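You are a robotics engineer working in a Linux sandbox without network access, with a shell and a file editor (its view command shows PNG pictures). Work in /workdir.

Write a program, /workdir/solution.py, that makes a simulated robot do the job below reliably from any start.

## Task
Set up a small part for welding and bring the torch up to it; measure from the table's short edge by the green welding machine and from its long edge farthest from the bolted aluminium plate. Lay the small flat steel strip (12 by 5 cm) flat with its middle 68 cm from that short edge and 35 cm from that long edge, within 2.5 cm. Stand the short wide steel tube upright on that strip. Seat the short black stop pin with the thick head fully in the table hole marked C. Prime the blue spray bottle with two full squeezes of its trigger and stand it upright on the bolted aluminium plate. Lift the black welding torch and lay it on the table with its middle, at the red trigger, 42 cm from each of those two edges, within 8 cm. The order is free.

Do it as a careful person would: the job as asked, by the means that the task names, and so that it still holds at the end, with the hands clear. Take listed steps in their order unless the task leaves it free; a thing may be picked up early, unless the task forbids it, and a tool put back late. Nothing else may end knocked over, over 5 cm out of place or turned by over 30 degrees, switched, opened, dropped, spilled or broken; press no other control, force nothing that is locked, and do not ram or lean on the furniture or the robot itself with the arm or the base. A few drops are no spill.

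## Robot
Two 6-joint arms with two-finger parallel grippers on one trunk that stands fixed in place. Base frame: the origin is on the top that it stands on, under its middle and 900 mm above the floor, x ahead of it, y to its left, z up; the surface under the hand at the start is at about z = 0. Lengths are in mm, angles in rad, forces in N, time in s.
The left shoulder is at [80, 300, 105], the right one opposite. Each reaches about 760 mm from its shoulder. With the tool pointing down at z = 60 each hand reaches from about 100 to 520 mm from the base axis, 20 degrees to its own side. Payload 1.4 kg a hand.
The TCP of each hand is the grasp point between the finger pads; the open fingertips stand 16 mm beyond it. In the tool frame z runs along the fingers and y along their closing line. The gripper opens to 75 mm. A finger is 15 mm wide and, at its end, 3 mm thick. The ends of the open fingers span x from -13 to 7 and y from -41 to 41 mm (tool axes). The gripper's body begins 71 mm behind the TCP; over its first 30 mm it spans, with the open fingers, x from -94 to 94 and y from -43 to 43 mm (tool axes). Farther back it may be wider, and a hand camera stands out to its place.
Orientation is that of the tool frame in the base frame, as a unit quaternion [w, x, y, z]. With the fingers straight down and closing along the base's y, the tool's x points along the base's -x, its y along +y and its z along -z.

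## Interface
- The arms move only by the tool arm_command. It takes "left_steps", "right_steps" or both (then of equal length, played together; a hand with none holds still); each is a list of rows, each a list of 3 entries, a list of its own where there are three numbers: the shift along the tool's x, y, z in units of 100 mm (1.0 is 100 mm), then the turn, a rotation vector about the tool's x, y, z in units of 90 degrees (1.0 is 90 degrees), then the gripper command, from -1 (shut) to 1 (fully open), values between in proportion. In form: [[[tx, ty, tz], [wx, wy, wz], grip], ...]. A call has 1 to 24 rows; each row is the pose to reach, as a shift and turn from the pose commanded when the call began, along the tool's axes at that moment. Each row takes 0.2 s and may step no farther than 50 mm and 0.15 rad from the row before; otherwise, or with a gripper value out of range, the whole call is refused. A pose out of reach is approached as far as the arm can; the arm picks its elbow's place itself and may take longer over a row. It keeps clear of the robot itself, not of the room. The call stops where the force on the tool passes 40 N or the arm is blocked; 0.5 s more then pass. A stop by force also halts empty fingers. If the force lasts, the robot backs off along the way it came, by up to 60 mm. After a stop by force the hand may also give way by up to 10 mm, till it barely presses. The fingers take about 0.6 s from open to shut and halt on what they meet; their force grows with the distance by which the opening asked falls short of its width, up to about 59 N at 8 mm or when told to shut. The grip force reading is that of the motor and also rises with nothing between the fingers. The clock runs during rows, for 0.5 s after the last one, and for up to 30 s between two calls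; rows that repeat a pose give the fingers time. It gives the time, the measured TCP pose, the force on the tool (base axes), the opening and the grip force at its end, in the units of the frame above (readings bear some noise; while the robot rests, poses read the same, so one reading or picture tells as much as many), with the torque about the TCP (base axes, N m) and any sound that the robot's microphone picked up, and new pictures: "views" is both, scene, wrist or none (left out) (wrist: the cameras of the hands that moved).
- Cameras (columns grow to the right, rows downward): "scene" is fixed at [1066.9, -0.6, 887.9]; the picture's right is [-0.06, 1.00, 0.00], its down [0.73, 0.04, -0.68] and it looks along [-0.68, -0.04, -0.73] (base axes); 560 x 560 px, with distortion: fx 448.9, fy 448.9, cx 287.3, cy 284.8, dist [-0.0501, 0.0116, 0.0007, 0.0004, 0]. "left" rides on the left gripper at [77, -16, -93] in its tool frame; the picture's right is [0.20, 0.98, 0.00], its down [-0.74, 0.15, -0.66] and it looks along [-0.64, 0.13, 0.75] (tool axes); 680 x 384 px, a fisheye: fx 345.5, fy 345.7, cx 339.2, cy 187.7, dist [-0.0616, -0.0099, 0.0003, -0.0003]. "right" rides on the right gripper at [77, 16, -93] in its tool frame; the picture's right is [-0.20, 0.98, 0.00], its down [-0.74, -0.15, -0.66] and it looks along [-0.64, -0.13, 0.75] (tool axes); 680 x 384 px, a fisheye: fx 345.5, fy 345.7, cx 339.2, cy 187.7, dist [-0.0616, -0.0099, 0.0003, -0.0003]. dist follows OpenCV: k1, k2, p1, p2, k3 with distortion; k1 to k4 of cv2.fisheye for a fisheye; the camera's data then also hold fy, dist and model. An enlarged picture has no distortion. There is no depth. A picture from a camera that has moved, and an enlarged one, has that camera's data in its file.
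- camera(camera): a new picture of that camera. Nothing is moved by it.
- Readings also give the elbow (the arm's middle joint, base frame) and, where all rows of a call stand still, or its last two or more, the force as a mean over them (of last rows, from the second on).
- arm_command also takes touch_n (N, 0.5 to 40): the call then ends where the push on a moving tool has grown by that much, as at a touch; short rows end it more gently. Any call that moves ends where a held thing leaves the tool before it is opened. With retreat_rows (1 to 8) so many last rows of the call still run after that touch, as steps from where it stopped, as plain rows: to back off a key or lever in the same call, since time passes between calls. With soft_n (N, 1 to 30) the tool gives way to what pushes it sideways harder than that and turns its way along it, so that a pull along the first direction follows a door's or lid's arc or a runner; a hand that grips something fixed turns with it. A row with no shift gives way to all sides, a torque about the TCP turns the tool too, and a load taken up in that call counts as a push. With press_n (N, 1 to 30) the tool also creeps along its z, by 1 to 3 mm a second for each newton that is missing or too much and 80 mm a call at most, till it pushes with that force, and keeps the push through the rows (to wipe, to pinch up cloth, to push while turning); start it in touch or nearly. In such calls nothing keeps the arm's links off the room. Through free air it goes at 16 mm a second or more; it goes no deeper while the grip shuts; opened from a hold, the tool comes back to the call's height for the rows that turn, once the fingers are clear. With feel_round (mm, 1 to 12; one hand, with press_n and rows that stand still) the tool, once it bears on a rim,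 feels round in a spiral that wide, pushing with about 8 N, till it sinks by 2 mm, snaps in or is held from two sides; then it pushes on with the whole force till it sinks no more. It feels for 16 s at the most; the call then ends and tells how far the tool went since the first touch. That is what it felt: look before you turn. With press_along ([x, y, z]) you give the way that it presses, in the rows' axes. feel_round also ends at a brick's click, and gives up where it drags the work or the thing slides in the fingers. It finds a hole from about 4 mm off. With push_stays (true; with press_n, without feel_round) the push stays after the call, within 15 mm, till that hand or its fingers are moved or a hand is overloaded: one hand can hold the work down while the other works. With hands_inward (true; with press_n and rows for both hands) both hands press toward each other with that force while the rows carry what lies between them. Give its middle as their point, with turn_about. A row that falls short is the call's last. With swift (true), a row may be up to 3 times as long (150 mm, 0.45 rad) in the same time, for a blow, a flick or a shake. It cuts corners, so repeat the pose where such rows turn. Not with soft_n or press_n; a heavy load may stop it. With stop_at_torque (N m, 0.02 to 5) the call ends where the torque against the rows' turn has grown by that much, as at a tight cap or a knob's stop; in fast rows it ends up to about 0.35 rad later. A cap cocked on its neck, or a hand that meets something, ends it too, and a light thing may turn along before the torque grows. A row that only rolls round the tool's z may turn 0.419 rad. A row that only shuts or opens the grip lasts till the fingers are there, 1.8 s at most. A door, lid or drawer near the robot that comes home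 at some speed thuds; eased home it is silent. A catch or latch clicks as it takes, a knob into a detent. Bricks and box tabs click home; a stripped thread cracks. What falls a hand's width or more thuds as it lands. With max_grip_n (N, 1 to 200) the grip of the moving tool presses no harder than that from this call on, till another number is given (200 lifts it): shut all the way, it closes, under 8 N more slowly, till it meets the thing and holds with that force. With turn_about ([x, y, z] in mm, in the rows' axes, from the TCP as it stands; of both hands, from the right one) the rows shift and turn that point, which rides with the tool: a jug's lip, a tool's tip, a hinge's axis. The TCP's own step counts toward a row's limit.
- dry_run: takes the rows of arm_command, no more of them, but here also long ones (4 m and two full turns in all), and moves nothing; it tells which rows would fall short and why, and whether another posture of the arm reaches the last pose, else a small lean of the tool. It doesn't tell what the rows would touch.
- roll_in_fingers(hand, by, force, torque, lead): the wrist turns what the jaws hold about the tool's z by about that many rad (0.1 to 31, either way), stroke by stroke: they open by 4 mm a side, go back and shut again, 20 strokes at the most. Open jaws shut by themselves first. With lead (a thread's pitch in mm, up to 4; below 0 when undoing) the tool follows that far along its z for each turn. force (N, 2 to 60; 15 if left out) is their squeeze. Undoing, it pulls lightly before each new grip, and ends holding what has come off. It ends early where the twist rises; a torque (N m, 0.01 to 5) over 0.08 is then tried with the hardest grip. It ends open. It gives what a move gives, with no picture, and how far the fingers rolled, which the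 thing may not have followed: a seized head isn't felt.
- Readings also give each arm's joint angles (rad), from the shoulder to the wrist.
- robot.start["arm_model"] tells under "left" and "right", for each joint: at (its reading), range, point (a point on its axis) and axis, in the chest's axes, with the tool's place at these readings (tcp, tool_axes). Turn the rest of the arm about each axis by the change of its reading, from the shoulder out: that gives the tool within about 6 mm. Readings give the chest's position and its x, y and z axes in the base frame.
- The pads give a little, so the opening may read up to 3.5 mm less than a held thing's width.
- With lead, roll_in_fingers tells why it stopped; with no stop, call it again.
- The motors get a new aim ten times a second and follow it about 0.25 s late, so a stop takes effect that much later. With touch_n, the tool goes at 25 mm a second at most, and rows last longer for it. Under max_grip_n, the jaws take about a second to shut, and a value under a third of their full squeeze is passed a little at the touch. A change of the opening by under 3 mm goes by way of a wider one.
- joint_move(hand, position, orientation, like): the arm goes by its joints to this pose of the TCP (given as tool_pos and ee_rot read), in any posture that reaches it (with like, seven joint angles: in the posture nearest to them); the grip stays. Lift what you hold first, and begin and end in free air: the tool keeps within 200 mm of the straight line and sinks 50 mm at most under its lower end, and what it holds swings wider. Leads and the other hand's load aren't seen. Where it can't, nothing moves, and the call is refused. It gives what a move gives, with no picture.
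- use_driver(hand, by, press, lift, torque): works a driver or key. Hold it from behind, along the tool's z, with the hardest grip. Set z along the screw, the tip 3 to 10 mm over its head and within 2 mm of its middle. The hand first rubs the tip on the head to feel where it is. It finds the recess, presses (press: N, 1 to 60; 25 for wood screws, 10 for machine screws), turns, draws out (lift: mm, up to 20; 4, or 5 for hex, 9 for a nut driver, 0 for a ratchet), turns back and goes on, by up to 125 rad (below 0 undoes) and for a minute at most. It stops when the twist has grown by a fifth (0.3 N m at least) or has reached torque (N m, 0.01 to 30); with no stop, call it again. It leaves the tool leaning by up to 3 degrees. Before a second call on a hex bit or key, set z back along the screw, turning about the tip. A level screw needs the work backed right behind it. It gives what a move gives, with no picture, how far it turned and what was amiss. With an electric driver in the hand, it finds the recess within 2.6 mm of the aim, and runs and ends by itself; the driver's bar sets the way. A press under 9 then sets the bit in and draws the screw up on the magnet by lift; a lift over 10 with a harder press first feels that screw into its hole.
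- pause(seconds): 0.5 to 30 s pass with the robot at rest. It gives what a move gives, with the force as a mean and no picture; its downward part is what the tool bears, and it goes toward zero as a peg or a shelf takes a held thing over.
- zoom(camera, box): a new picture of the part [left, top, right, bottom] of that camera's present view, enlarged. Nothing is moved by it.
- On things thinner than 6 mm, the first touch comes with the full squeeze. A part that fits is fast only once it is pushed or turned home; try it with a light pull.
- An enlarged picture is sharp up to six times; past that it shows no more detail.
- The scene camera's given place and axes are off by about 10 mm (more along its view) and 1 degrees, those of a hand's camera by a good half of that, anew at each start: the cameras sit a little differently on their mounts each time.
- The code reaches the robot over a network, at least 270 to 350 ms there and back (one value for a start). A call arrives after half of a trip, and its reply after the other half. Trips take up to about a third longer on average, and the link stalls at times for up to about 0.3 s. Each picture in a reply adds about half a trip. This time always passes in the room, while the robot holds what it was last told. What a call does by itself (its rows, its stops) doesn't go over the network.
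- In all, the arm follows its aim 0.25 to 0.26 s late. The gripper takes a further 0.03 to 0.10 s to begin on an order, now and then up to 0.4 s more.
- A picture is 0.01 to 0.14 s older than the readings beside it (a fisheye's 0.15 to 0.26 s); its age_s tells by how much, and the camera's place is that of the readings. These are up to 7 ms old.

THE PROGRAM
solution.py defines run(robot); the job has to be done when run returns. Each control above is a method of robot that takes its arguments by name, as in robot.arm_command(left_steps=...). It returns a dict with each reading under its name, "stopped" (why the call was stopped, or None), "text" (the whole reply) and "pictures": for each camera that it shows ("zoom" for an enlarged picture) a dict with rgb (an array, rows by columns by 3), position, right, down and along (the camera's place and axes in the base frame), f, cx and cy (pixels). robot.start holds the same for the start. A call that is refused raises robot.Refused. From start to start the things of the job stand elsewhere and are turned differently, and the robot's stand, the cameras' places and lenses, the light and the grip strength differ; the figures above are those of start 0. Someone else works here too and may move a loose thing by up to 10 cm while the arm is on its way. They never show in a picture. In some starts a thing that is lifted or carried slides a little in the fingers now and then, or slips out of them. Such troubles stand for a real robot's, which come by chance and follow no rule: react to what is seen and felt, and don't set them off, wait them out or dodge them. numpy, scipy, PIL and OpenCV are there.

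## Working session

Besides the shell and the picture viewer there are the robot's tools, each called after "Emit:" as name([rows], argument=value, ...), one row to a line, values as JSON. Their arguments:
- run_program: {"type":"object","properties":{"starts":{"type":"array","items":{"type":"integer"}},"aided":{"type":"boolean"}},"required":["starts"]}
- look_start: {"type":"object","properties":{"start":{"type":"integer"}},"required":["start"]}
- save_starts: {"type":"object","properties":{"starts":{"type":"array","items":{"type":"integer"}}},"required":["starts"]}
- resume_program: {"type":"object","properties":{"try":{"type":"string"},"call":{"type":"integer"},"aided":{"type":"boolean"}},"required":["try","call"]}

Start 0 reads:
t: 0.0
left_tool_pos: [398.4, 297.2, 131.5]
left_ee_rot: [0.003, -0.002, 1.0, -0.002]
left_contact_force: [-0.3, 0.4, -1.0]
left_wrist_torque: [0.0, 0.0, 0.02]
left_opening: 74.9
left_grip_force: 0.1
left_joint angles: [0.005, 0.433, 0.0, 1.269, 1.435, 1.566, 0.007]
left_elbow: [189.2, 301.6, 345.4]
right_tool_pos: [307.1, -297.9, 130.8]
right_ee_rot: [0.001, 0.002, 1.0, 0.003]
right_contact_force: [-0.4, 0.2, -0.1]
right_wrist_torque: [-0.02, -0.01, 0.0]
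right_opening: 75.0
right_grip_force: 0.2
right_joint angles: [0.005, 0.07, 0.0, 1.73, 1.339, 1.566, 0.009]
right_elbow: [98.1, -301.1, 370.4]
chest position: [-0.0, 0.1, 105.1]
chest axes: [[1.0, 0.0, 0.0], [0.0, 1.0, 0.0], [0.0, 0.0, 1.0]]
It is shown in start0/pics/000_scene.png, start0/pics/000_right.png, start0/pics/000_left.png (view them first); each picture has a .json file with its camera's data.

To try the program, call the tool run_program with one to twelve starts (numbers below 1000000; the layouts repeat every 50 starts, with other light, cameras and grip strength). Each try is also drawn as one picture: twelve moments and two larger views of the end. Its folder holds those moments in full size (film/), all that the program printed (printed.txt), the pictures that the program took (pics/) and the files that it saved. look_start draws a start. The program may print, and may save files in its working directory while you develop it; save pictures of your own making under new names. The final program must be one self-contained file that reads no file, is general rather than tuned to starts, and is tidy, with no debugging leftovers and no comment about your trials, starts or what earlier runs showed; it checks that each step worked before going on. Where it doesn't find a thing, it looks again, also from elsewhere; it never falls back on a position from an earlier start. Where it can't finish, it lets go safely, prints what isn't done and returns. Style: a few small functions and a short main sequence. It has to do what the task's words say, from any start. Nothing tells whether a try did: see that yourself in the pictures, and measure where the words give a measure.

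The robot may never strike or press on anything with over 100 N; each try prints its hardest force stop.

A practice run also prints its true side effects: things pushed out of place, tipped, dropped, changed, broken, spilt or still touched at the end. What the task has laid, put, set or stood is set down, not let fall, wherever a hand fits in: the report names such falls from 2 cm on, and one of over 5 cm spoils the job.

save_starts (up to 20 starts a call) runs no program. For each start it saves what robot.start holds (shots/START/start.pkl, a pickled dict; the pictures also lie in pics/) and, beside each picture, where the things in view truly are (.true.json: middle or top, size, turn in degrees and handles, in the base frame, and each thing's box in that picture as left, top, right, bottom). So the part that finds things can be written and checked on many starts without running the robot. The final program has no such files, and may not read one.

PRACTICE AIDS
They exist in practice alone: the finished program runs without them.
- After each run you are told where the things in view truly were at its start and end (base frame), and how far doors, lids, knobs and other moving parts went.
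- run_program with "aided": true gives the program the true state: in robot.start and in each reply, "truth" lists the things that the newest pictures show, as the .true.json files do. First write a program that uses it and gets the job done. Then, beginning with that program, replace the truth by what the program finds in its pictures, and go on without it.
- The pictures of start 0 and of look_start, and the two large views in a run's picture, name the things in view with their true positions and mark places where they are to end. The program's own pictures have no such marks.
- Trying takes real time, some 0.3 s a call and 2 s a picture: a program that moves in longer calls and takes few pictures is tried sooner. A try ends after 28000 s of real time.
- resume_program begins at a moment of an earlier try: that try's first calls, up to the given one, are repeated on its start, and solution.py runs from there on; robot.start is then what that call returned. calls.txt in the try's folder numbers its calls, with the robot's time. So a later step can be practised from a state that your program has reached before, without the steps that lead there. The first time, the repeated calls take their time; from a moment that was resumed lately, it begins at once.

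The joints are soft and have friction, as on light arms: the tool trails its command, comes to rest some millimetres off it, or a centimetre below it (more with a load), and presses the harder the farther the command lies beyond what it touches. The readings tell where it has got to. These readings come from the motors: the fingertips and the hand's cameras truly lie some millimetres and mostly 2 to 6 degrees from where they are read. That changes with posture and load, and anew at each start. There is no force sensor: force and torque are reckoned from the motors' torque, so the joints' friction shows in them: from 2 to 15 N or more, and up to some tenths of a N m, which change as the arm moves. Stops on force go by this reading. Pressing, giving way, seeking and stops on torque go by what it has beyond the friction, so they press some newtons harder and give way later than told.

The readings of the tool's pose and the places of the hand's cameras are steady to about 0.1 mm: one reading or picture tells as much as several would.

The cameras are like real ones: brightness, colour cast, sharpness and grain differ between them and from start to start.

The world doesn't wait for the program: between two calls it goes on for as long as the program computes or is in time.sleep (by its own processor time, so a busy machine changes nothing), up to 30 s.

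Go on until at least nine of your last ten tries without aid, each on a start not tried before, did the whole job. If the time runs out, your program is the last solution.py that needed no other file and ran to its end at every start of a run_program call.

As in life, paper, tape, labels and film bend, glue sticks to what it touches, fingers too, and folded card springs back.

```bash
cd /workdir; ls -laR . | head -50; for f in start0/pics/*.json; do echo $f; cat $f; echo; done; nproc; free -g; python3 -c "import numpy, scipy, cv2, PIL; print(numpy.__version__, scipy.__version__, cv2.__version__, PIL.__version__)"; python3 --version; pip list 2>/dev/null
```

```text
.:
total 16
drwxr-xr-x  4 agent agent 4096 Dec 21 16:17 .
drwxr-xr-x 22 root  root  4096 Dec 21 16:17 ..
drwxr-xr-x  2 agent agent 4096 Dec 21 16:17 pics
drwxr-xr-x  3 agent agent 4096 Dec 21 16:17 start0

./pics:
total 8
drwxr-xr-x 2 agent agent 4096 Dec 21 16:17 .
drwxr-xr-x 4 agent agent 4096 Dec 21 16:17 ..

./start0:
total 12
drwxr-xr-x 3 agent agent 4096 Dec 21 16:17 .
drwxr-xr-x 4 agent agent 4096 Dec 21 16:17 ..
drwxr-xr-x 2 agent agent 4096 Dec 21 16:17 pics

./start0/pics:
total 1156
drwxr-xr-x 2 agent agent   4096 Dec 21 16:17 .
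drwxr-xr-x 3 agent agent   4096 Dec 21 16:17 ..
-rw-r--r-- 1 agent agent    273 Jan  1  1970 000_left.json
-rw-r--r-- 1 agent agent 324960 Jan  1  1970 000_left.png
-rw-r--r-- 1 agent agent    274 Jan  1  1970 000_right.json
-rw-r--r-- 1 agent agent 378768 Jan  1  1970 000_right.png
-rw-r--r-- 1 agent agent    273 Jan  1  1970 000_scene.json
-rw-r--r-- 1 agent agent 450596 Jan  1  1970 000_scene.png
start0/pics/000_left.json
{"position": [319.9, 280.6, 226.5], "right": [-0.2059, 0.9786, -0.0064], "down": [0.7348, 0.1589, 0.6594], "along": [0.6463, 0.131, -0.7517], "f": 345.5, "cx": 339.2, "cy": 187.7, "fy": 345.7, "dist": [-0.0616, -0.0099, 0.0003, -0.0003], "model": "fisheye", "age_s": 0.184}
start0/pics/000_right.json
{"position": [229.2, -281.5, 223.8], "right": [0.2066, 0.9784, 0.0054], "down": [0.7364, -0.1592, 0.6575], "along": [0.6443, -0.1318, -0.7534], "f": 345.5, "cx": 339.2, "cy": 187.7, "fy": 345.7, "dist": [-0.0616, -0.0099, 0.0003, -0.0003], "model": "fisheye", "age_s": 0.24}
start0/pics/000_scene.json
{"position": [1066.9, -0.6, 887.9], "right": [-0.0584, 0.9983, 0.0], "down": [0.7306, 0.0428, -0.6815], "along": [-0.6803, -0.0398, -0.7318], "f": 448.9, "cx": 287.3, "cy": 284.8, "fy": 448.9, "dist": [-0.0501, 0.0116, 0.0007, 0.0004, 0], "model": "radial", "age_s": 0.048}
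2
               total        used        free      shared  buff/cache   available
Mem:               3           0           3           0           0           3
Swap:              0           0           0
2.3.5 1.16.1 4.12.0 12.3.0
Python 3.13.15
```

View /workdir/start0/pics/000_scene.png

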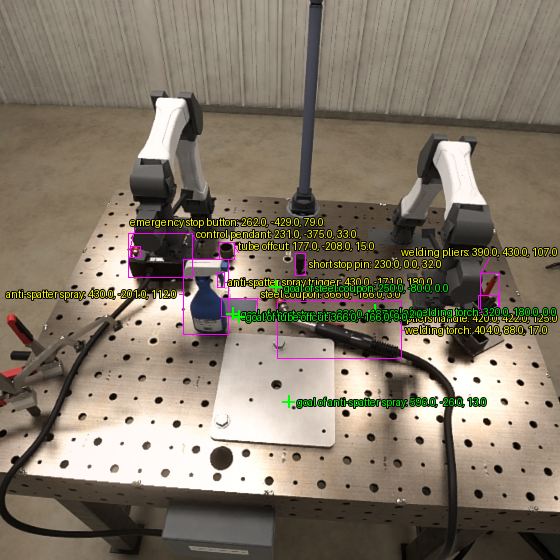

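View /workdir/start0/pics/000_right.png

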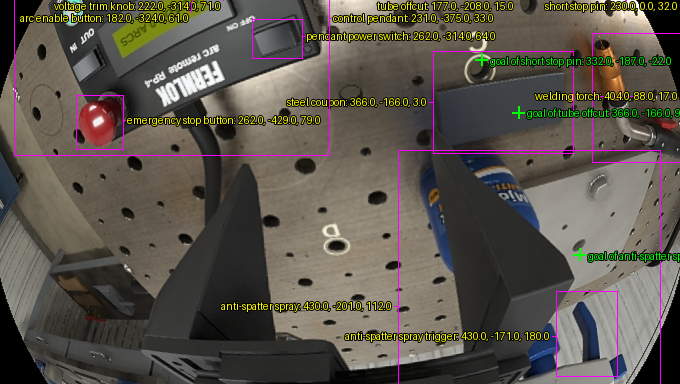

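View /workdir/start0/pics/000_left.png

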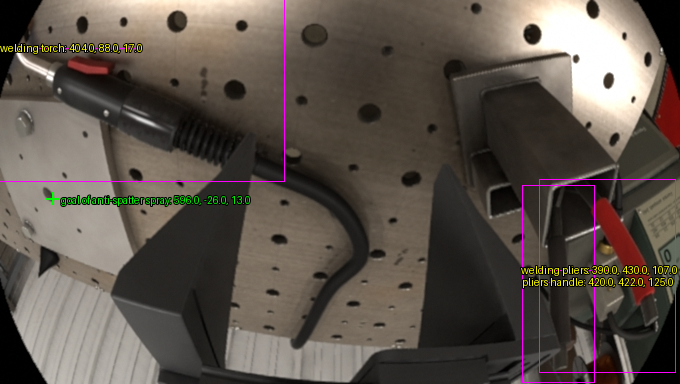

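Emit:
save_starts(starts=[0,1,2,3,4,5,6,7,8,9,10,11,12,13,14,15,16,17,18,19])

```text
shots/0: start.pkl, pics/000_scene.true.json, pics/000_right.true.json, pics/000_left.true.json
shots/1: start.pkl, pics/000_scene.true.json, pics/000_right.true.json, pics/000_left.true.json
shots/2: start.pkl, pics/000_scene.true.json, pics/000_right.true.json, pics/000_left.true.json
shots/3: start.pkl, pics/000_scene.true.json, pics/000_right.true.json, pics/000_left.true.json
shots/4: start.pkl, pics/000_scene.true.json, pics/000_right.true.json, pics/000_left.true.json
shots/5: start.pkl, pics/000_scene.true.json, pics/000_right.true.json, pics/000_left.true.json
shots/6: start.pkl, pics/000_scene.true.json, pics/000_right.true.json, pics/000_left.true.json
shots/7: start.pkl, pics/000_scene.true.json, pics/000_right.true.json, pics/000_left.true.json
shots/8: start.pkl, pics/000_scene.true.json, pics/000_right.true.json, pics/000_left.true.json
shots/9: start.pkl, pics/000_scene.true.json, pics/000_right.true.json, pics/000_left.true.json
shots/10: start.pkl, pics/000_scene.true.json, pics/000_right.true.json, pics/000_left.true.json
shots/11: start.pkl, pics/000_scene.true.json, pics/000_right.true.json, pics/000_left.true.json
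shots/12: start.pkl, pics/000_scene.true.json, pics/000_right.true.json, pics/000_left.true.json
shots/13: start.pkl, pics/000_scene.true.json, pics/000_right.true.json, pics/000_left.true.json
shots/14: start.pkl, pics/000_scene.true.json, pics/000_right.true.json, pics/000_left.true.json
shots/15: start.pkl, pics/000_scene.true.json, pics/000_right.true.json, pics/000_left.true.json
shots/16: start.pkl, pics/000_scene.true.json, pics/000_right.true.json, pics/000_left.true.json
shots/17: start.pkl, pics/000_scene.true.json, pics/000_right.true.json, pics/000_left.true.json
shots/18: start.pkl, pics/000_scene.true.json, pics/000_right.true.json, pics/000_left.true.json
shots/19: start.pkl, pics/000_scene.true.json, pics/000_right.true.json, pics/000_left.true.json
```

Emit:
look_start(start=1)

```text
t: 0.0
left_tool_pos: [389.6, 219.1, 131.7]
left_ee_rot: [0.003, 0.002, 1.0, -0.003]
left_contact_force: [-0.7, -0.7, 0.5]
left_wrist_torque: [-0.02, 0.02, 0.0]
left_opening: 75.1
left_grip_force: 0.1
left_joint angles: [0.211, 0.428, 0.0, 1.276, 1.429, 1.566, 0.208]
left_elbow: [186.8, 272.2, 342.5]
right_tool_pos: [388.4, -219.0, 131.1]
right_ee_rot: [0.001, -0.003, 1.0, 0.003]
right_contact_force: [-1.1, 0.0, -0.4]
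right_wrist_torque: [0.02, 0.0, 0.02]
right_opening: 74.9
right_grip_force: 0.1
right_joint angles: [0.213, 0.428, 0.0, 1.278, 1.433, 1.566, 0.206]
right_elbow: [187.9, -271.0, 345.8]
chest position: [0.1, 0.0, 104.9]
chest axes: [[1.0, 0.0, 0.0], [0.0, 1.0, 0.0], [0.0, 0.0, 1.0]]
pictures: runs/002_start1/pics/000_scene.png, runs/002_start1/pics/000_right.png, runs/002_start1/pics/000_left.png
```

Emit:
save_starts(starts=[20,21,22,23,24,25,26,27,28,29])

```text
shots/20: start.pkl, pics/000_scene.true.json, pics/000_right.true.json, pics/000_left.true.json
shots/21: start.pkl, pics/000_scene.true.json, pics/000_right.true.json, pics/000_left.true.json
shots/22: start.pkl, pics/000_scene.true.json, pics/000_right.true.json, pics/000_left.true.json
shots/23: start.pkl, pics/000_scene.true.json, pics/000_right.true.json, pics/000_left.true.json
shots/24: start.pkl, pics/000_scene.true.json, pics/000_right.true.json, pics/000_left.true.json
shots/25: start.pkl, pics/000_scene.true.json, pics/000_right.true.json, pics/000_left.true.json
shots/26: start.pkl, pics/000_scene.true.json, pics/000_right.true.json, pics/000_left.true.json
shots/27: start.pkl, pics/000_scene.true.json, pics/000_right.true.json, pics/000_left.true.json
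shots/28: start.pkl, pics/000_scene.true.json, pics/000_right.true.json, pics/000_left.true.json
shots/29: start.pkl, pics/000_scene.true.json, pics/000_right.true.json, pics/000_left.true.json
```

```bash
cd /workdir; ls -R shots/0 runs; for f in shots/0/pics/*.true.json; do echo $f; cat $f; echo; done; python3 -c "
import pickle
d=pickle.load(open('shots/0/start.pkl','rb'))
for k,v in d.items():
    if k=='pictures':
        for c,p in v.items(): print(c,{a:(b if a!='rgb' else b.shape) for a,b in p.items()})
    else: print(k,v)
"
```

```text
runs:
002_start1

runs/002_start1:
pics

runs/002_start1/pics:
000_left.json
000_left.png
000_right.json
000_right.png
000_scene.json
000_scene.png

shots/0:
pics
start.pkl

shots/0/pics:
000_left.json
000_left.png
000_left.true.json
000_right.json
000_right.png
000_right.true.json
000_scene.json
000_scene.png
000_scene.true.json
shots/0/pics/000_left.true.json
{"time_s": 0.0, "things": [{"name": "welding torch", "centre": [404.0, 88.0, 17.0], "size": [212.0, 34.0, 301.0], "yaw": 118.0, "tilt": 90, "foot_top_z": [0.0, 34.0], "handles": [[450.0, 129.0, 17.0]], "box": [-15, -88, 284, 181]}, {"name": "welding table", "top": [300.0, -10.0, 0.0], "size": [1120.0, 280.0], "yaw": -90.0}, {"name": "short stop pin", "centre": [230.0, 0.0, 32.0], "size": [25.0, 25.0, 64.0], "yaw": -90.0, "tilt": 0, "foot_top_z": [0.0, 64.0]}, {"name": "fixture hole marked C", "top": [332.0, -187.0, -22.0], "size": [16.0, 16.0], "yaw": -90.0}, {"name": "steel coupon", "centre": [366.0, -166.0, 3.0], "size": [50.0, 120.0, 6.0], "yaw": 0.0, "tilt": 0, "foot_top_z": [0.0, 6.0]}, {"name": "tube offcut", "centre": [177.0, -208.0, 15.0], "size": [38.0, 38.0, 30.0], "yaw": -88.0, "tilt": 0, "foot_top_z": [0.0, 30.0]}, {"name": "anti-spatter spray", "centre": [430.0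, -201.0, 112.0], "size": [99.0, 52.0, 225.0], "yaw": -90.0, "tilt": 0, "foot_top_z": [0.0, 225.0]}, {"name": "anti-spatter spray trigger", "centre": [430.0, -171.0, 180.0], "handles": [[430.0, -164.0, 175.0]], "moves": "turns", "axis": [-1.0, 0.0, 0.0], "pivot": [430.0, -175.0, 203.0], "now": -0.0, "shut_open": [0.0, 20.0]}, {"name": "aluminium adapter plate", "top": [596.0, -26.0, 13.0], "size": [180.0, 170.0], "yaw": -90.0}, {"name": "pendant power switch", "centre": [262.0, -314.0, 64.0], "handles": [[262.0, -315.0, 67.0]], "moves": "turns", "axis": [1.0, 0.03, 0.0], "pivot": [262.0, -314.0, 62.0], "now": 12.0, "shut_open": [-12.0, 12.0]}, {"name": "voltage trim knob", "centre": [222.0, -314.0, 71.0], "handles": [[222.0, -314.0, 75.0]], "moves": "turns", "axis": [0.0, 0.0, -1.0], "pivot": [222.0, -314.0, 60.0], "now": -0.0, "shut_open": [-90.0, 90.0]}, {"name": "pliers handle", "centre": [420.0, 422.0, 125.0], "moves": "turns", "axis": [0.23, 0.97, 0.0], "pivot": [397.0, 428.0, 79.0], "now": 0.1, "shut_open": [0.0, 24.0], "box": [522, 185, 594, 382]}, {"name": "welding pliers", "centre": [390.0, 430.0, 107.0], "size": [46.0, 12.0, 185.0], "yaw": -13.0, "tilt": 10, "foot_top_z": [12.0, 202.0], "box": [539, 179, 675, 372]}, {"name": "arc enable button", "centre": [182.0, -324.0, 61.0], "handles": [[182.0, -324.0, 64.0]], "moves": "slides", "axis": [0.0, 0.0, -1.0], "now": -0.0, "shut_open": [0.0, 2.0]}, {"name": "emergency stop button", "centre": [262.0, -429.0, 79.0], "handles": [[262.0, -429.0, 83.0]], "moves": "slides", "axis": [0.0, 0.0, -1.0], "now": 0.0, "shut_open": [0.0, 5.0]}, {"name": "control pendant", "centre": [231.0, -375.0, 33.0], "size": [155.0, 142.0, 66.0], "yaw": -88.0, "tilt": 0, "foot_top_z": [0.0, 66.0]}]}
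shots/0/pics/000_right.true.json
{"time_s": 0.0, "things": [{"name": "welding torch", "centre": [404.0, 88.0, 17.0], "size": [212.0, 34.0, 301.0], "yaw": 118.0, "tilt": 90, "foot_top_z": [0.0, 34.0], "handles": [[450.0, 129.0, 17.0]], "box": [592, 33, 693, 162]}, {"name": "welding table", "top": [300.0, -10.0, 0.0], "size": [1120.0, 280.0], "yaw": -90.0}, {"name": "short stop pin", "centre": [230.0, 0.0, 32.0], "size": [25.0, 25.0, 64.0], "yaw": -90.0, "tilt": 0, "foot_top_z": [0.0, 64.0], "box": [602, -65, 651, -7]}, {"name": "fixture hole marked C", "top": [332.0, -187.0, -22.0], "size": [16.0, 16.0], "yaw": -90.0}, {"name": "steel coupon", "centre": [366.0, -166.0, 3.0], "size": [50.0, 120.0, 6.0], "yaw": 0.0, "tilt": 0, "foot_top_z": [0.0, 6.0], "box": [433, 51, 573, 153]}, {"name": "tube offcut", "centre": [177.0, -208.0, 15.0], "size": [38.0, 38.0, 30.0], "yaw": -88.0, "tilt": 0, "foot_top_z": [0.0, 30.0], "box": [377, -153, 473, -86]}, {"name": "anti-spatter spray", "centre": [430.0, -201.0, 112.0], "size": [99.0, 52.0, 225.0], "yaw": -90.0, "tilt": 0, "foot_top_z": [0.0, 225.0], "box": [398, 150, 660, 458]}, {"name": "anti-spatter spray trigger", "centre": [430.0, -171.0, 180.0], "handles": [[430.0, -164.0, 175.0]], "moves": "turns", "axis": [-1.0, 0.0, 0.0], "pivot": [430.0, -175.0, 203.0], "now": -0.0, "shut_open": [0.0, 20.0], "box": [556, 291, 617, 376]}, {"name": "aluminium adapter plate", "top": [596.0, -26.0, 13.0], "size": [180.0, 170.0], "yaw": -90.0}, {"name": "pendant power switch", "centre": [262.0, -314.0, 64.0], "handles": [[262.0, -315.0, 67.0]], "moves": "turns", "axis": [1.0, 0.03, 0.0], "pivot": [262.0, -314.0, 62.0], "now": 12.0, "shut_open": [-12.0, 12.0], "box": [252, 19, 302, 58]}, {"name": "voltage trim knob", "centre": [222.0, -314.0, 71.0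], "handles": [[222.0, -314.0, 75.0]], "moves": "turns", "axis": [0.0, 0.0, -1.0], "pivot": [222.0, -314.0, 60.0], "now": -0.0, "shut_open": [-90.0, 90.0], "box": [227, -50, 273, -14]}, {"name": "pliers handle", "centre": [420.0, 422.0, 125.0], "moves": "turns", "axis": [0.23, 0.97, 0.0], "pivot": [397.0, 428.0, 79.0], "now": 0.1, "shut_open": [0.0, 24.0]}, {"name": "welding pliers", "centre": [390.0, 430.0, 107.0], "size": [46.0, 12.0, 185.0], "yaw": -13.0, "tilt": 10, "foot_top_z": [12.0, 202.0]}, {"name": "arc enable button", "centre": [182.0, -324.0, 61.0], "handles": [[182.0, -324.0, 64.0]], "moves": "slides", "axis": [0.0, 0.0, -1.0], "now": -0.0, "shut_open": [0.0, 2.0], "box": [195, -101, 231, -72]}, {"name": "emergency stop button", "centre": [262.0, -429.0, 79.0], "handles": [[262.0, -429.0, 83.0]], "moves": "slides", "axis": [0.0, 0.0, -1.0], "now": 0.0, "shut_open": [0.0, 5.0], "box": [76, 95, 123, 149]}, {"name": "control pendant", "centre": [231.0, -375.0, 33.0], "size": [155.0, 142.0, 66.0], "yaw": -88.0, "tilt": 0, "foot_top_z": [0.0, 66.0], "box": [14, -142, 329, 155]}]}
shots/0/pics/000_scene.true.json
{"time_s": 0.0, "things": [{"name": "welding torch", "centre": [404.0, 88.0, 17.0], "size": [212.0, 34.0, 301.0], "yaw": 118.0, "tilt": 90, "foot_top_z": [0.0, 34.0], "handles": [[450.0, 129.0, 17.0]], "box": [277, 301, 401, 358]}, {"name": "welding table", "top": [300.0, -10.0, 0.0], "size": [1120.0, 280.0], "yaw": -90.0}, {"name": "short stop pin", "centre": [230.0, 0.0, 32.0], "size": [25.0, 25.0, 64.0], "yaw": -90.0, "tilt": 0, "foot_top_z": [0.0, 64.0], "box": [295, 253, 305, 275]}, {"name": "fixture hole marked C", "top": [332.0, -187.0, -22.0], "size": [16.0, 16.0], "yaw": -90.0}, {"name": "steel coupon", "centre": [366.0, -166.0, 3.0], "size": [50.0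, 120.0, 6.0], "yaw": 0.0, "tilt": 0, "foot_top_z": [0.0, 6.0], "box": [221, 298, 257, 316]}, {"name": "tube offcut", "centre": [177.0, -208.0, 15.0], "size": [38.0, 38.0, 30.0], "yaw": -88.0, "tilt": 0, "foot_top_z": [0.0, 30.0], "box": [219, 242, 234, 259]}, {"name": "anti-spatter spray", "centre": [430.0, -201.0, 112.0], "size": [99.0, 52.0, 225.0], "yaw": -90.0, "tilt": 0, "foot_top_z": [0.0, 225.0], "box": [183, 259, 228, 334]}, {"name": "anti-spatter spray trigger", "centre": [430.0, -171.0, 180.0], "handles": [[430.0, -164.0, 175.0]], "moves": "turns", "axis": [-1.0, 0.0, 0.0], "pivot": [430.0, -175.0, 203.0], "now": -0.0, "shut_open": [0.0, 20.0], "box": [217, 272, 224, 287]}, {"name": "aluminium adapter plate", "top": [596.0, -26.0, 13.0], "size": [180.0, 170.0], "yaw": -90.0}, {"name": "pendant power switch", "centre": [262.0, -314.0, 64.0], "handles": [[262.0, -315.0, 67.0]], "moves": "turns", "axis": [1.0, 0.03, 0.0], "pivot": [262.0, -314.0, 62.0], "now": 12.0, "shut_open": [-12.0, 12.0]}, {"name": "voltage trim knob", "centre": [222.0, -314.0, 71.0], "handles": [[222.0, -314.0, 75.0]], "moves": "turns", "axis": [0.0, 0.0, -1.0], "pivot": [222.0, -314.0, 60.0], "now": -0.0, "shut_open": [-90.0, 90.0]}, {"name": "pliers handle", "centre": [420.0, 422.0, 125.0], "moves": "turns", "axis": [0.23, 0.97, 0.0], "pivot": [397.0, 428.0, 79.0], "now": 0.1, "shut_open": [0.0, 24.0], "box": [478, 295, 498, 312]}, {"name": "welding pliers", "centre": [390.0, 430.0, 107.0], "size": [46.0, 12.0, 185.0], "yaw": -13.0, "tilt": 10, "foot_top_z": [12.0, 202.0], "box": [480, 273, 499, 309]}, {"name": "arc enable button", "centre": [182.0, -324.0, 61.0], "handles": [[182.0, -324.0, 64.0]], "moves": "slides", "axis": [0.0, 0.0, -1.0], "now": -0.0, "shut_open": [0.0, 2.0]}, {"name":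 "emergency stop button", "centre": [262.0, -429.0, 79.0], "handles": [[262.0, -429.0, 83.0]], "moves": "slides", "axis": [0.0, 0.0, -1.0], "now": 0.0, "shut_open": [0.0, 5.0], "box": [130, 246, 140, 257]}, {"name": "control pendant", "centre": [231.0, -375.0, 33.0], "size": [155.0, 142.0, 66.0], "yaw": -88.0, "tilt": 0, "foot_top_z": [0.0, 66.0], "box": [128, 233, 192, 277]}]}
stopped None
text t: 0.0
left_tool_pos: [398.4, 297.2, 131.5]
left_ee_rot: [0.003, -0.002, 1.0, -0.002]
left_contact_force: [-0.3, 0.4, -1.0]
left_wrist_torque: [0.0, 0.0, 0.02]
left_opening: 74.9
left_grip_force: 0.1
left_joint angles: [0.005, 0.433, 0.0, 1.269, 1.435, 1.566, 0.007]
left_elbow: [189.2, 301.6, 345.4]
right_tool_pos: [307.1, -297.9, 130.8]
right_ee_rot: [0.001, 0.002, 1.0, 0.003]
right_contact_force: [-0.4, 0.2, -0.1]
right_wrist_torque: [-0.02, -0.01, 0.0]
right_opening: 75.0
right_grip_force: 0.2
right_joint angles: [0.005, 0.07, 0.0, 1.73, 1.339, 1.566, 0.009]
right_elbow: [98.1, -301.1, 370.4]
chest position: [-0.0, 0.1, 105.1]
chest axes: [[1.0, 0.0, 0.0], [0.0, 1.0, 0.0], [0.0, 0.0, 1.0]]
t 0.0
left_tool_pos [398.4, 297.2, 131.5]
left_ee_rot [0.003, -0.002, 1.0, -0.002]
left_contact_force [-0.3, 0.4, -1.0]
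left_wrist_torque [0.0, 0.0, 0.02]
left_opening 74.9
left_grip_force 0.1
left_joint angles [0.005, 0.433, 0.0, 1.269, 1.435, 1.566, 0.007]
left_elbow [189.2, 301.6, 345.4]
right_tool_pos [307.1, -297.9, 130.8]
right_ee_rot [0.001, 0.002, 1.0, 0.003]
right_contact_force [-0.4, 0.2, -0.1]
right_wrist_torque [-0.02, -0.01, 0.0]
right_opening 75.0
right_grip_force 0.2
right_joint angles [0.005, 0.07, 0.0, 1.73, 1.339, 1.566, 0.009]
right_elbow [98.1, -301.1, 370.4]
chest position [-0.0, 0.1, 105.1]
chest axes [[1.0, 0.0, 0.0], [0.0, 1.0, 0.0], [0.0, 0.0, 1.0]]
scene {'position': array([ 1.0669e+03, -6.0000e-01,  8.8790e+02]), 'right': array([-0.0584,  0.9983,  0.    ]), 'down': array([ 0.7306,  0.0428, -0.6815]), 'along': array([-0.6803, -0.0398, -0.7318]), 'f': 448.9, 'cx': 287.3, 'cy': 284.8, 'fy': 448.9, 'dist': array([-0.0501,  0.0116,  0.0007,  0.0004,  0.    ]), 'model': 'radial', 'age_s': 0.048, 'rgb': (560, 560, 3)}
right {'position': array([ 229.2, -281.5,  223.8]), 'right': array([0.2066, 0.9784, 0.0054]), 'down': array([ 0.7364, -0.1592,  0.6575]), 'along': array([ 0.6443, -0.1318, -0.7534]), 'f': 345.5, 'cx': 339.2, 'cy': 187.7, 'fy': 345.7, 'dist': array([-0.0616, -0.0099,  0.0003, -0.0003]), 'model': 'fisheye', 'age_s': 0.24, 'rgb': (384, 680, 3)}
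left {'position': array([319.9, 280.6, 226.5]), 'right': array([-0.2059,  0.9786, -0.0064]), 'down': array([0.7348, 0.1589, 0.6594]), 'along': array([ 0.6463,  0.131 , -0.7517]), 'f': 345.5, 'cx': 339.2, 'cy': 187.7, 'fy': 345.7, 'dist': array([-0.0616, -0.0099,  0.0003, -0.0003]), 'model': 'fisheye', 'age_s': 0.184, 'rgb': (384, 680, 3)}
arm_model {'left': {'at': [0.00436, 0.43319, 0.0, 1.26938, 1.43449, 1.56486, 0.00785], 'range': [[-2.58309, 3.01942], [-1.53589, 2.05949], [0.0, 0.0], [0.03491, 3.05433], [-1.53589, 1.53589], [0.03491, 3.10669], [-2.05949, 2.05949]], 'point': [[60.0, 300.0, -40.9], [80.0, 299.9, 0.0], [80.0, 299.9, 0.0], [190.8, 299.4, 239.7], [441.6, 298.3, 267.0], [481.4, 298.2, 193.1], [442.1, 298.1, 157.7]], 'axis': [[0.0, 0.0, -1.0], [0.0044, 1.0, 0.0], [0.0, 0.0, 0.0], [0.0044, 1.0, 0.0], [0.0044, 1.0, 0.0], [1.0, -0.0044, 0.0045], [-0.0045, 0.006, 1.0]], 'slides': [False, False, False, False, False, False, False], 'tcp': [398.6, 297.2, 26.5], 'tool_axes': [[-1.0, -0.0035, -0.0045], [-0.0034, 1.0, -0.006], [0.0045, -0.006, -1.0]]}, 'right': {'at': [0.00436, 0.06999, 0.0, 1.73032, 1.33937, 1.56626, 0.00785], 'range': [[-2.58309, 3.01942], [-1.53589, 2.05949], [0.0, 0.0], [0.03491, 3.05433], [-1.53589, 1.53589], [0.03491, 3.10669], [-2.05949, 2.05949]], 'point': [[60.0, -300.0, -40.9], [80.0, -299.9, 0.0], [80.0, -299.9, 0.0], [98.5, -299.8, 263.4], [350.7, -298.7, 266.1], [390.3, -298.5, 192.1], [350.9, -298.6, 156.8]], 'axis': [[0.0, 0.0, 1.0], [-0.0044, 1.0, 0.0], [0.0, 0.0, 0.0], [-0.0044, 1.0, 0.0], [-0.0044, 1.0, 0.0], [-1.0, -0.0044, -0.0018], [0.0018, 0.0046, -1.0]], 'slides': [False, False, False, False, False, False, False], 'tcp': [307.1, -297.8, 25.7], 'tool_axes': [[-1.0, 0.0035, -0.0018], [0.0035, 1.0, 0.0046], [0.0018, 0.0046, -1.0]]}}
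```

```bash
cd /workdir; mkdir -p viz; cat > mont.py <<'E'
import sys, cv2, numpy as np
def mont(ims, cols, out, scale=1.0):
    ims=[cv2.resize(i,None,fx=scale,fy=scale,interpolation=cv2.INTER_CUBIC if scale>1 else cv2.INTER_AREA) if scale!=1 else i for i in ims]
    h=max(i.shape[0] for i in ims); w=max(i.shape[1] for i in ims)
    rows=(len(ims)+cols-1)//cols
    M=np.zeros((rows*h,cols*w,3),np.uint8)
    for k,i in enumerate(ims):
        M[k//cols*h:k//cols*h+i.shape[0],k%cols*w:k%cols*w+i.shape[1]]=i
    cv2.imwrite(out,M)
if __name__=='__main__':
    out=sys.argv[1]; cols=int(sys.argv[2]); scale=float(sys.argv[3])
    ims=[]
    for f in sys.argv[4:]:
        i=cv2.imread(f); cv2.putText(i,f[-34:],(3,14),0,0.45,(0,255,255),1); ims.append(i)
    mont(ims,cols,out,scale)
E
python3 mont.py viz/a.png 3 1 shots/{0,1,2,3,4,5}/pics/000_scene.png
python3 mont.py viz/b.png 3 1 shots/{6,7,8,9,10,11}/pics/000_scene.png
python3 - <<'E'
import json,pickle
for s in range(30):
    d=json.load(open(f'shots/{s}/pics/000_scene.true.json'))
    T={t['name']:t for t in d['things']}
    st=pickle.load(open(f'shots/{s}/start.pkl','rb'))
    def f(n):
        t=T.get(n)
        if not t: return 'none'
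        c=t.get('centre',t.get('top')); return '%4d %4d %4d'%(c[0],c[1],t.get('yaw',0))
    print('%2d'%s,'|'.join(k+' '+f(n) for k,n in [('tab','welding table'),('tor','welding torch'),('pin','short stop pin'),('C','fixture hole marked C'),('str','steel coupon'),('tub','tube offcut'),('spr','anti-spatter spray'),('pl','aluminium adapter plate'),('pen','control pendant'),('pli','welding pliers')]))
names=set()
for s in range(30):
    d=json.load(open(f'shots/{s}/pics/000_scene.true.json'))
    st=pickle.load(open(f'shots/{s}/start.pkl','rb'))
    T={t['name']:t for t in d['things']}
    names|=set(T)
    print(s,st['left_tool_pos'],st['right_tool_pos'],st['chest position'],st['pictures']['scene']['position'],st['pictures']['scene']['f'],T['welding torch']['handles'],T['welding torch']['size'],T['anti-spatter spray']['size'],T['tube offcut']['size'],T['short stop pin']['size'],T['short stop pin']['tilt'],T['tube offcut']['tilt'], T['welding table']['size'])
print(names)
E
```

```text
 0 tab  300  -10  -90|tor  404   88  118|pin  230    0  -90|C  332 -187  -90|str  366 -166    0|tub  177 -208  -88|spr  430 -201  -90|pl  596  -26  -90|pen  231 -375  -88|pli  390  430  -13
 1 tab  300  -60  -90|tor  404   38  118|pin  230  -50  -90|C  332 -237  -90|str  343 -212    0|tub  151 -193    2|spr  394 -356  156|pl  596  -76  -90|pen none|pli  390  380  -13
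 2 tab  300  -60  -90|tor  404   38  118|pin  230  -50  -90|C  332 -237  -90|str  277 -209    0|tub  165 -225   91|spr  413 -242 -178|pl  596  -76  -90|pen none|pli  390  380  -13
 3 tab  300   40  -90|tor  404  138  118|pin  230   50  -90|C  332 -137  -90|str  332 -118    0|tub  261 -152  -87|spr  414 -303 -115|pl  596   24  -90|pen  231 -325  -88|pli none
 4 tab  300  -60  -90|tor  404   38  118|pin  230  -50  -90|C  332 -237  -90|str  241 -218    0|tub  180 -210  -90|spr  385 -334  135|pl  596  -76  -90|pen none|pli  390  380  -13
 5 tab  300  -10  -90|tor  404   88  118|pin  230    0  -90|C  332 -187  -90|str  249 -177    0|tub  181  -74    1|spr  377 -191   62|pl  596  -26  -90|pen none|pli  390  430  -13
 6 tab  300  -10  -90|tor  404   88  118|pin  230    0  -90|C  332 -187  -90|str  239 -219    0|tub  180 -160  -90|spr  440 -240  150|pl  596  -26  -90|pen  231 -375  -88|pli  390  430  -13
 7 tab  300  -10  -90|tor  404   88  118|pin  230    0  -90|C  332 -187  -90|str  340 -159    0|tub  200 -214   88|spr  426 -318   -1|pl  596  -26  -90|pen none|pli  390  430  -13
 8 tab  300  -10  -90|tor  404   88  118|pin  230    0  -90|C  332 -187  -90|str  255 -186    0|tub  166 -184  -88|spr  382 -199  -18|pl  596  -26  -90|pen  231 -375  -88|pli  390  430  -13
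 9 tab  300  -10  -90|tor  404   88  118|pin  230    0  -90|C  332 -187  -90|str  343 -167    0|tub  180 -115  -88|spr  438 -273 -140|pl  596  -26  -90|pen none|pli  390  430  -13
10 tab  300   40  -90|tor  404  138  118|pin  230   50  -90|C  332 -137  -90|str  292 -107    0|tub  196 -111   -3|spr  452 -203  109|pl  596   24  -90|pen  231 -325  -88|pli none
11 tab  300  -10  -90|tor  404   88  118|pin  230    0  -90|C  332 -187  -90|str  349 -176    0|tub  180 -160  -90|spr  457 -206  156|pl  596  -26  -90|pen none|pli  390  430  -13
12 tab  300  -10  -90|tor  404   88  118|pin  230    0  -90|C  332 -187  -90|str  326 -178    0|tub  229 -155   92|spr  442 -320  -83|pl  596  -26  -90|pen  231 -375  -88|pli  390  430  -13
13 tab  300  -60  -90|tor  404   38  118|pin  230  -50  -90|C  332 -237  -90|str  245 -268    0|tub  180 -210  -90|spr  385 -365  -63|pl  596  -76  -90|pen none|pli  390  380  -13
14 tab  300  -10  -90|tor  404   88  118|pin  230    0  -90|C  332 -187  -90|str  319 -167    0|tub  180 -160  -90|spr  412 -295 -168|pl  596  -26  -90|pen none|pli  390  430  -13
15 tab  300  -10  -90|tor  404   88  118|pin  230    0  -90|C  332 -187  -90|str  228 -200    0|tub  154 -186  177|spr  441 -337  100|pl  596  -26  -90|pen none|pli  390  430  -13
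16 tab  300   40  -90|tor  404  138  118|pin  230   50  -90|C  332 -137  -90|str  293 -119    0|tub  171 -213  179|spr  442 -209   23|pl  596   24  -90|pen none|pli  390  480  -13
17 tab  300  -10  -90|tor  404   88  118|pin  230    0  -90|C  332 -187  -90|str  181  -88    0|tub  169 -201 -178|spr  404 -144    6|pl  596  -26  -90|pen none|pli  390  430  -13
18 tab  300  -60  -90|tor  404   38  118|pin  230  -50  -90|C  332 -237  -90|str  266 -270    0|tub  158 -186    2|spr  390 -372  -37|pl  596  -76  -90|pen none|pli  390  380  -13
19 tab  300  -10  -90|tor  404   88  118|pin  230    0  -90|C  332 -187  -90|str  307 -160    0|tub  200 -175   88|spr  451 -222 -148|pl  596  -26  -90|pen  231 -375  -88|pli  390  430  -13
20 tab  300  -10  -90|tor  404   88  118|pin  230    0  -90|C  332 -187  -90|str  283 -163    0|tub  217 -133   89|spr  415 -229    7|pl  596  -26  -90|pen none|pli  390  430  -13
21 tab  300   40  -90|tor  404  138  118|pin  230   50  -90|C  332 -137  -90|str  232 -150    0|tub  151  -89   90|spr  391 -231 -170|pl  596   24  -90|pen none|pli  390  480  -13
22 tab  300  -10  -90|tor  404   88  118|pin  230    0  -90|C  332 -187  -90|str  290 -172    0|tub  201 -168  -91|spr  422 -253   24|pl  596  -26  -90|pen none|pli  390  430  -13
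23 tab  300  -60  -90|tor  404   38  118|pin  230  -50  -90|C  332 -237  -90|str  288 -206    0|tub  150 -233   93|spr  362 -298  -89|pl  596  -76  -90|pen none|pli  390  380  -13
24 tab  300   40  -90|tor  404  138  118|pin  230   50  -90|C  332 -137  -90|str  235 -153    0|tub  160 -115  -91|spr  422 -247  113|pl  596   24  -90|pen  231 -325  -88|pli none
25 tab  300   40  -90|tor  404  138  118|pin  230   50  -90|C  332 -137  -90|str  246 -160    0|tub  183 -108   88|spr  383 -237   49|pl  596   24  -90|pen none|pli  390  480  -13
26 tab  300  -10  -90|tor  404   88  118|pin  230    0  -90|C  332 -187  -90|str  357 -189    0|tub  180 -160  -90|spr  417 -304 -167|pl  596  -26  -90|pen none|pli  390  430  -13
27 tab  300  -10  -90|tor  404   88  118|pin  230    0  -90|C  332 -187  -90|str  278 -190    0|tub  180 -160  -90|spr  411 -187  149|pl  596  -26  -90|pen none|pli  390  430  -13
28 tab  300  -10  -90|tor  404   88  118|pin  230    0  -90|C  332 -187  -90|str  327 -176    0|tub  221 -130  -93|spr  438 -236   63|pl  596  -26  -90|pen  231 -375  -88|pli  390  430  -13
29 tab  300  -10  -90|tor  404   88  118|pin  230    0  -90|C  332 -187  -90|str  279 -157    0|tub  217 -235  -92|spr  427 -251  149|pl  596  -26  -90|pen none|pli  390  430  -13
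0 [398.4, 297.2, 131.5] [307.1, -297.9, 130.8] [-0.0, 0.1, 105.1] [ 1.0669e+03 -6.0000e-01  8.8790e+02] 448.9 [[450.0, 129.0, 17.0]] [212.0, 34.0, 301.0] [99.0, 52.0, 225.0] [38.0, 38.0, 30.0] [25.0, 25.0, 64.0] 0 0 [1120.0, 280.0]
1 [389.6, 219.1, 131.7] [388.4, -219.0, 131.1] [0.1, 0.0, 104.9] [1385.    32.9 1041. ] 665.8 [[450.0, 79.0, 17.0]] [212.0, 34.0, 301.0] [99.0, 52.0, 225.0] [38.0, 38.0, 30.0] [25.0, 25.0, 64.0] 0 0 [1120.0, 280.0]
2 [397.2, 297.3, 148.7] [377.7, -407.0, 132.0] [-0.1, -0.0, 105.0] [1141.1  116.5  771.4] 434.8 [[450.0, 79.0, 17.0]] [212.0, 34.0, 301.0] [99.0, 52.0, 225.0] [38.0, 38.0, 30.0] [25.0, 25.0, 64.0] 0 0 [1120.0, 280.0]
3 [398.8, 297.5, 130.7] [298.5, -241.8, 130.9] [0.0, -0.0, 105.0] [1378.  -498.7  930.8] 715.9 [[450.0, 179.0, 17.0]] [212.0, 34.0, 301.0] [99.0, 52.0, 225.0] [38.0, 38.0, 30.0] [25.0, 25.0, 64.0] 0 0 [1120.0, 280.0]
4 [389.0, 219.9, 131.9] [387.6, -221.3, 131.1] [0.2, -0.1, 105.1] [  224.6 -1200.4   970.7] 715.9 [[450.0, 79.0, 17.0]] [212.0, 34.0, 301.0] [99.0, 52.0, 225.0] [38.0, 38.0, 30.0] [25.0, 25.0, 64.0] 0 0 [1120.0, 280.0]
5 [399.5, 297.2, 113.8] [398.1, -298.0, 130.8] [0.0, 0.1, 105.0] [966.9 217.3 950.3] 446.0 [[450.0, 129.0, 17.0]] [212.0, 34.0, 301.0] [99.0, 52.0, 225.0] [38.0, 38.0, 30.0] [25.0, 25.0, 64.0] 0 0 [1120.0, 280.0]
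6 [396.3, 297.7, 130.9] [307.4, -298.0, 130.5] [-0.1, 0.0, 104.8] [899.5 306.7 974.1] 454.3 [[450.0, 129.0, 17.0]] [212.0, 34.0, 301.0] [99.0, 52.0, 225.0] [38.0, 38.0, 30.0] [25.0, 25.0, 64.0] 0 0 [1120.0, 280.0]
7 [399.4, 297.0, 117.7] [388.9, -219.6, 131.0] [-0.2, 0.1, 104.8] [1307.5  424.8 1060.5] 566.7 [[450.0, 129.0, 17.0]] [212.0, 34.0, 301.0] [99.0, 52.0, 225.0] [38.0, 38.0, 30.0] [25.0, 25.0, 64.0] 0 0 [1120.0, 280.0]
8 [399.2, 297.9, 121.1] [398.9, -297.6, 130.7] [0.0, -0.2, 105.0] [876.  425.7 925.8] 459.4 [[450.0, 129.0, 17.0]] [212.0, 34.0, 301.0] [99.0, 52.0, 225.0] [38.0, 38.0, 30.0] [25.0, 25.0, 64.0] 0 0 [1120.0, 280.0]
9 [399.4, 297.1, 120.0] [379.3, -409.2, 130.9] [0.1, -0.1, 105.0] [ -39.5  733.  1299.5] 631.3 [[450.0, 129.0, 17.0]] [212.0, 34.0, 301.0] [99.0, 52.0, 225.0] [38.0, 38.0, 30.0] [25.0, 25.0, 64.0] 0 0 [1120.0, 280.0]
10 [397.0, 297.4, 132.1] [306.5, -297.5, 130.8] [0.0, -0.1, 105.0] [1192.3  124.4  731.9] 526.9 [[450.0, 179.0, 17.0]] [212.0, 34.0, 301.0] [99.0, 52.0, 225.0] [38.0, 38.0, 30.0] [25.0, 25.0, 64.0] 0 0 [1120.0, 280.0]
11 [399.6, 297.8, 120.3] [398.5, -298.0, 131.0] [-0.0, 0.0, 105.2] [1056.5  543.8 1210.2] 596.0 [[450.0, 129.0, 17.0]] [212.0, 34.0, 301.0] [99.0, 52.0, 225.0] [38.0, 38.0, 30.0] [25.0, 25.0, 64.0] 0 0 [1120.0, 280.0]
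12 [398.3, 297.1, 132.1] [307.3, -297.6, 130.5] [0.1, 0.1, 105.0] [1212.5  236.  1236.5] 572.8 [[450.0, 129.0, 17.0]] [212.0, 34.0, 301.0] [99.0, 52.0, 225.0] [38.0, 38.0, 30.0] [25.0, 25.0, 64.0] 0 0 [1120.0, 280.0]
13 [396.5, 296.7, 144.8] [389.1, -219.4, 131.2] [0.1, -0.1, 105.0] [185.9 594.2 978.5] 492.0 [[450.0, 79.0, 17.0]] [212.0, 34.0, 301.0] [99.0, 52.0, 225.0] [38.0, 38.0, 30.0] [25.0, 25.0, 64.0] 0 0 [1120.0, 280.0]
14 [398.8, 297.2, 131.1] [380.1, -408.1, 130.9] [0.1, -0.2, 105.1] [1354.8  399.1  999.7] 558.4 [[450.0, 129.0, 17.0]] [212.0, 34.0, 301.0] [99.0, 52.0, 225.0] [38.0, 38.0, 30.0] [25.0, 25.0, 64.0] 0 0 [1120.0, 280.0]
15 [398.7, 297.2, 132.4] [389.1, -219.4, 131.0] [-0.3, -0.1, 105.0] [1104.6   -1.4  832.8] 443.0 [[450.0, 129.0, 17.0]] [212.0, 34.0, 301.0] [99.0, 52.0, 225.0] [38.0, 38.0, 30.0] [25.0, 25.0, 64.0] 0 0 [1120.0, 280.0]
16 [398.4, 297.0, 132.7] [399.2, -298.3, 131.0] [0.2, -0.0, 105.1] [-422.8 1091.  1429.8] 715.9 [[450.0, 179.0, 17.0]] [212.0, 34.0, 301.0] [99.0, 52.0, 225.0] [38.0, 38.0, 30.0] [25.0, 25.0, 64.0] 0 0 [1120.0, 280.0]
17 [399.0, 297.2, 126.1] [399.5, -297.5, 130.7] [-0.1, -0.0, 105.1] [927.5 376.3 911.5] 453.3 [[450.0, 129.0, 17.0]] [212.0, 34.0, 301.0] [99.0, 52.0, 225.0] [38.0, 38.0, 30.0] [25.0, 25.0, 64.0] 0 0 [1120.0, 280.0]
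18 [398.1, 297.4, 140.5] [388.2, -219.3, 131.1] [0.1, 0.0, 104.9] [ 872.6  172.2 1018. ] 450.6 [[450.0, 79.0, 17.0]] [212.0, 34.0, 301.0] [99.0, 52.0, 225.0] [38.0, 38.0, 30.0] [25.0, 25.0, 64.0] 0 0 [1120.0, 280.0]
19 [398.9, 297.8, 123.2] [307.7, -299.5, 130.6] [0.1, 0.0, 105.0] [888.7 414.9 940.5] 462.8 [[450.0, 129.0, 17.0]] [212.0, 34.0, 301.0] [99.0, 52.0, 225.0] [38.0, 38.0, 30.0] [25.0, 25.0, 64.0] 0 0 [1120.0, 280.0]
20 [396.7, 297.7, 131.7] [380.0, -407.1, 130.6] [0.0, -0.1, 104.8] [1009.5  554.3  733.3] 459.5 [[450.0, 129.0, 17.0]] [212.0, 34.0, 301.0] [99.0, 52.0, 225.0] [38.0, 38.0, 30.0] [25.0, 25.0, 64.0] 0 0 [1120.0, 280.0]
21 [397.2, 297.3, 131.8] [379.4, -407.5, 130.8] [0.0, -0.0, 105.1] [1091.6  704.8 1100. ] 600.6 [[450.0, 179.0, 17.0]] [212.0, 34.0, 301.0] [99.0, 52.0, 225.0] [38.0, 38.0, 30.0] [25.0, 25.0, 64.0] 0 0 [1120.0, 280.0]
22 [397.8, 297.4, 131.4] [378.8, -408.6, 131.0] [0.0, -0.1, 104.9] [ -83.2  702.2 1304.5] 646.0 [[450.0, 129.0, 17.0]] [212.0, 34.0, 301.0] [99.0, 52.0, 225.0] [38.0, 38.0, 30.0] [25.0, 25.0, 64.0] 0 0 [1120.0, 280.0]
23 [389.9, 218.9, 131.4] [388.4, -218.7, 130.8] [-0.0, -0.1, 105.0] [ 772.7  588.6 1310.3] 697.4 [[450.0, 79.0, 17.0]] [212.0, 34.0, 301.0] [99.0, 52.0, 225.0] [38.0, 38.0, 30.0] [25.0, 25.0, 64.0] 0 0 [1120.0, 280.0]
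24 [398.9, 297.2, 133.1] [308.0, -296.5, 132.6] [0.1, 0.1, 105.0] [1005.1  120.4  933.3] 443.5 [[450.0, 179.0, 17.0]] [212.0, 34.0, 301.0] [99.0, 52.0, 225.0] [38.0, 38.0, 30.0] [25.0, 25.0, 64.0] 0 0 [1120.0, 280.0]
25 [399.2, 297.3, 122.4] [379.5, -407.7, 130.9] [-0.2, 0.0, 105.1] [1158.9  -74.9  765.8] 455.2 [[450.0, 179.0, 17.0]] [212.0, 34.0, 301.0] [99.0, 52.0, 225.0] [38.0, 38.0, 30.0] [25.0, 25.0, 64.0] 0 0 [1120.0, 280.0]
26 [399.4, 296.8, 120.0] [388.0, -219.4, 131.2] [0.0, 0.3, 105.0] [1006.   271.5  898.8] 445.1 [[450.0, 129.0, 17.0]] [212.0, 34.0, 301.0] [99.0, 52.0, 225.0] [38.0, 38.0, 30.0] [25.0, 25.0, 64.0] 0 0 [1120.0, 280.0]
27 [397.7, 297.4, 131.7] [398.7, -297.7, 130.9] [0.1, -0.0, 105.0] [843.7 408.2 965.5] 464.7 [[450.0, 129.0, 17.0]] [212.0, 34.0, 301.0] [99.0, 52.0, 225.0] [38.0, 38.0, 30.0] [25.0, 25.0, 64.0] 0 0 [1120.0, 280.0]
28 [398.8, 297.1, 131.6] [307.0, -297.6, 130.5] [-0.1, -0.2, 105.0] [1180.  -250.2 1257.6] 715.9 [[450.0, 129.0, 17.0]] [212.0, 34.0, 301.0] [99.0, 52.0, 225.0] [38.0, 38.0, 30.0] [25.0, 25.0, 64.0] 0 0 [1120.0, 280.0]
29 [398.5, 297.5, 131.4] [378.0, -406.9, 131.3] [0.1, 0.1, 105.3] [ 844.8  320.3 1024.3] 461.7 [[450.0, 129.0, 17.0]] [212.0, 34.0, 301.0] [99.0, 52.0, 225.0] [38.0, 38.0, 30.0] [25.0, 25.0, 64.0] 0 0 [1120.0, 280.0]
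{'torch nozzle', 'anti-spatter spray trigger', 'aluminium adapter plate', 'clear button', 'pliers handle', 'low bench clamp pad', 'torch trigger', 'jog direction switch', 'welding table', 'arc enable button', 'control pendant', 'low bench clamp arm', 'welding torch', 'tube offcut', 'anti-spatter spray', 'fixture hole marked C', 'steel coupon', 'emergency stop button', 'pendant power switch', 'steel tool stand', 'welding pliers', 'short stop pin', 'gas test button', 'voltage trim knob'}
```

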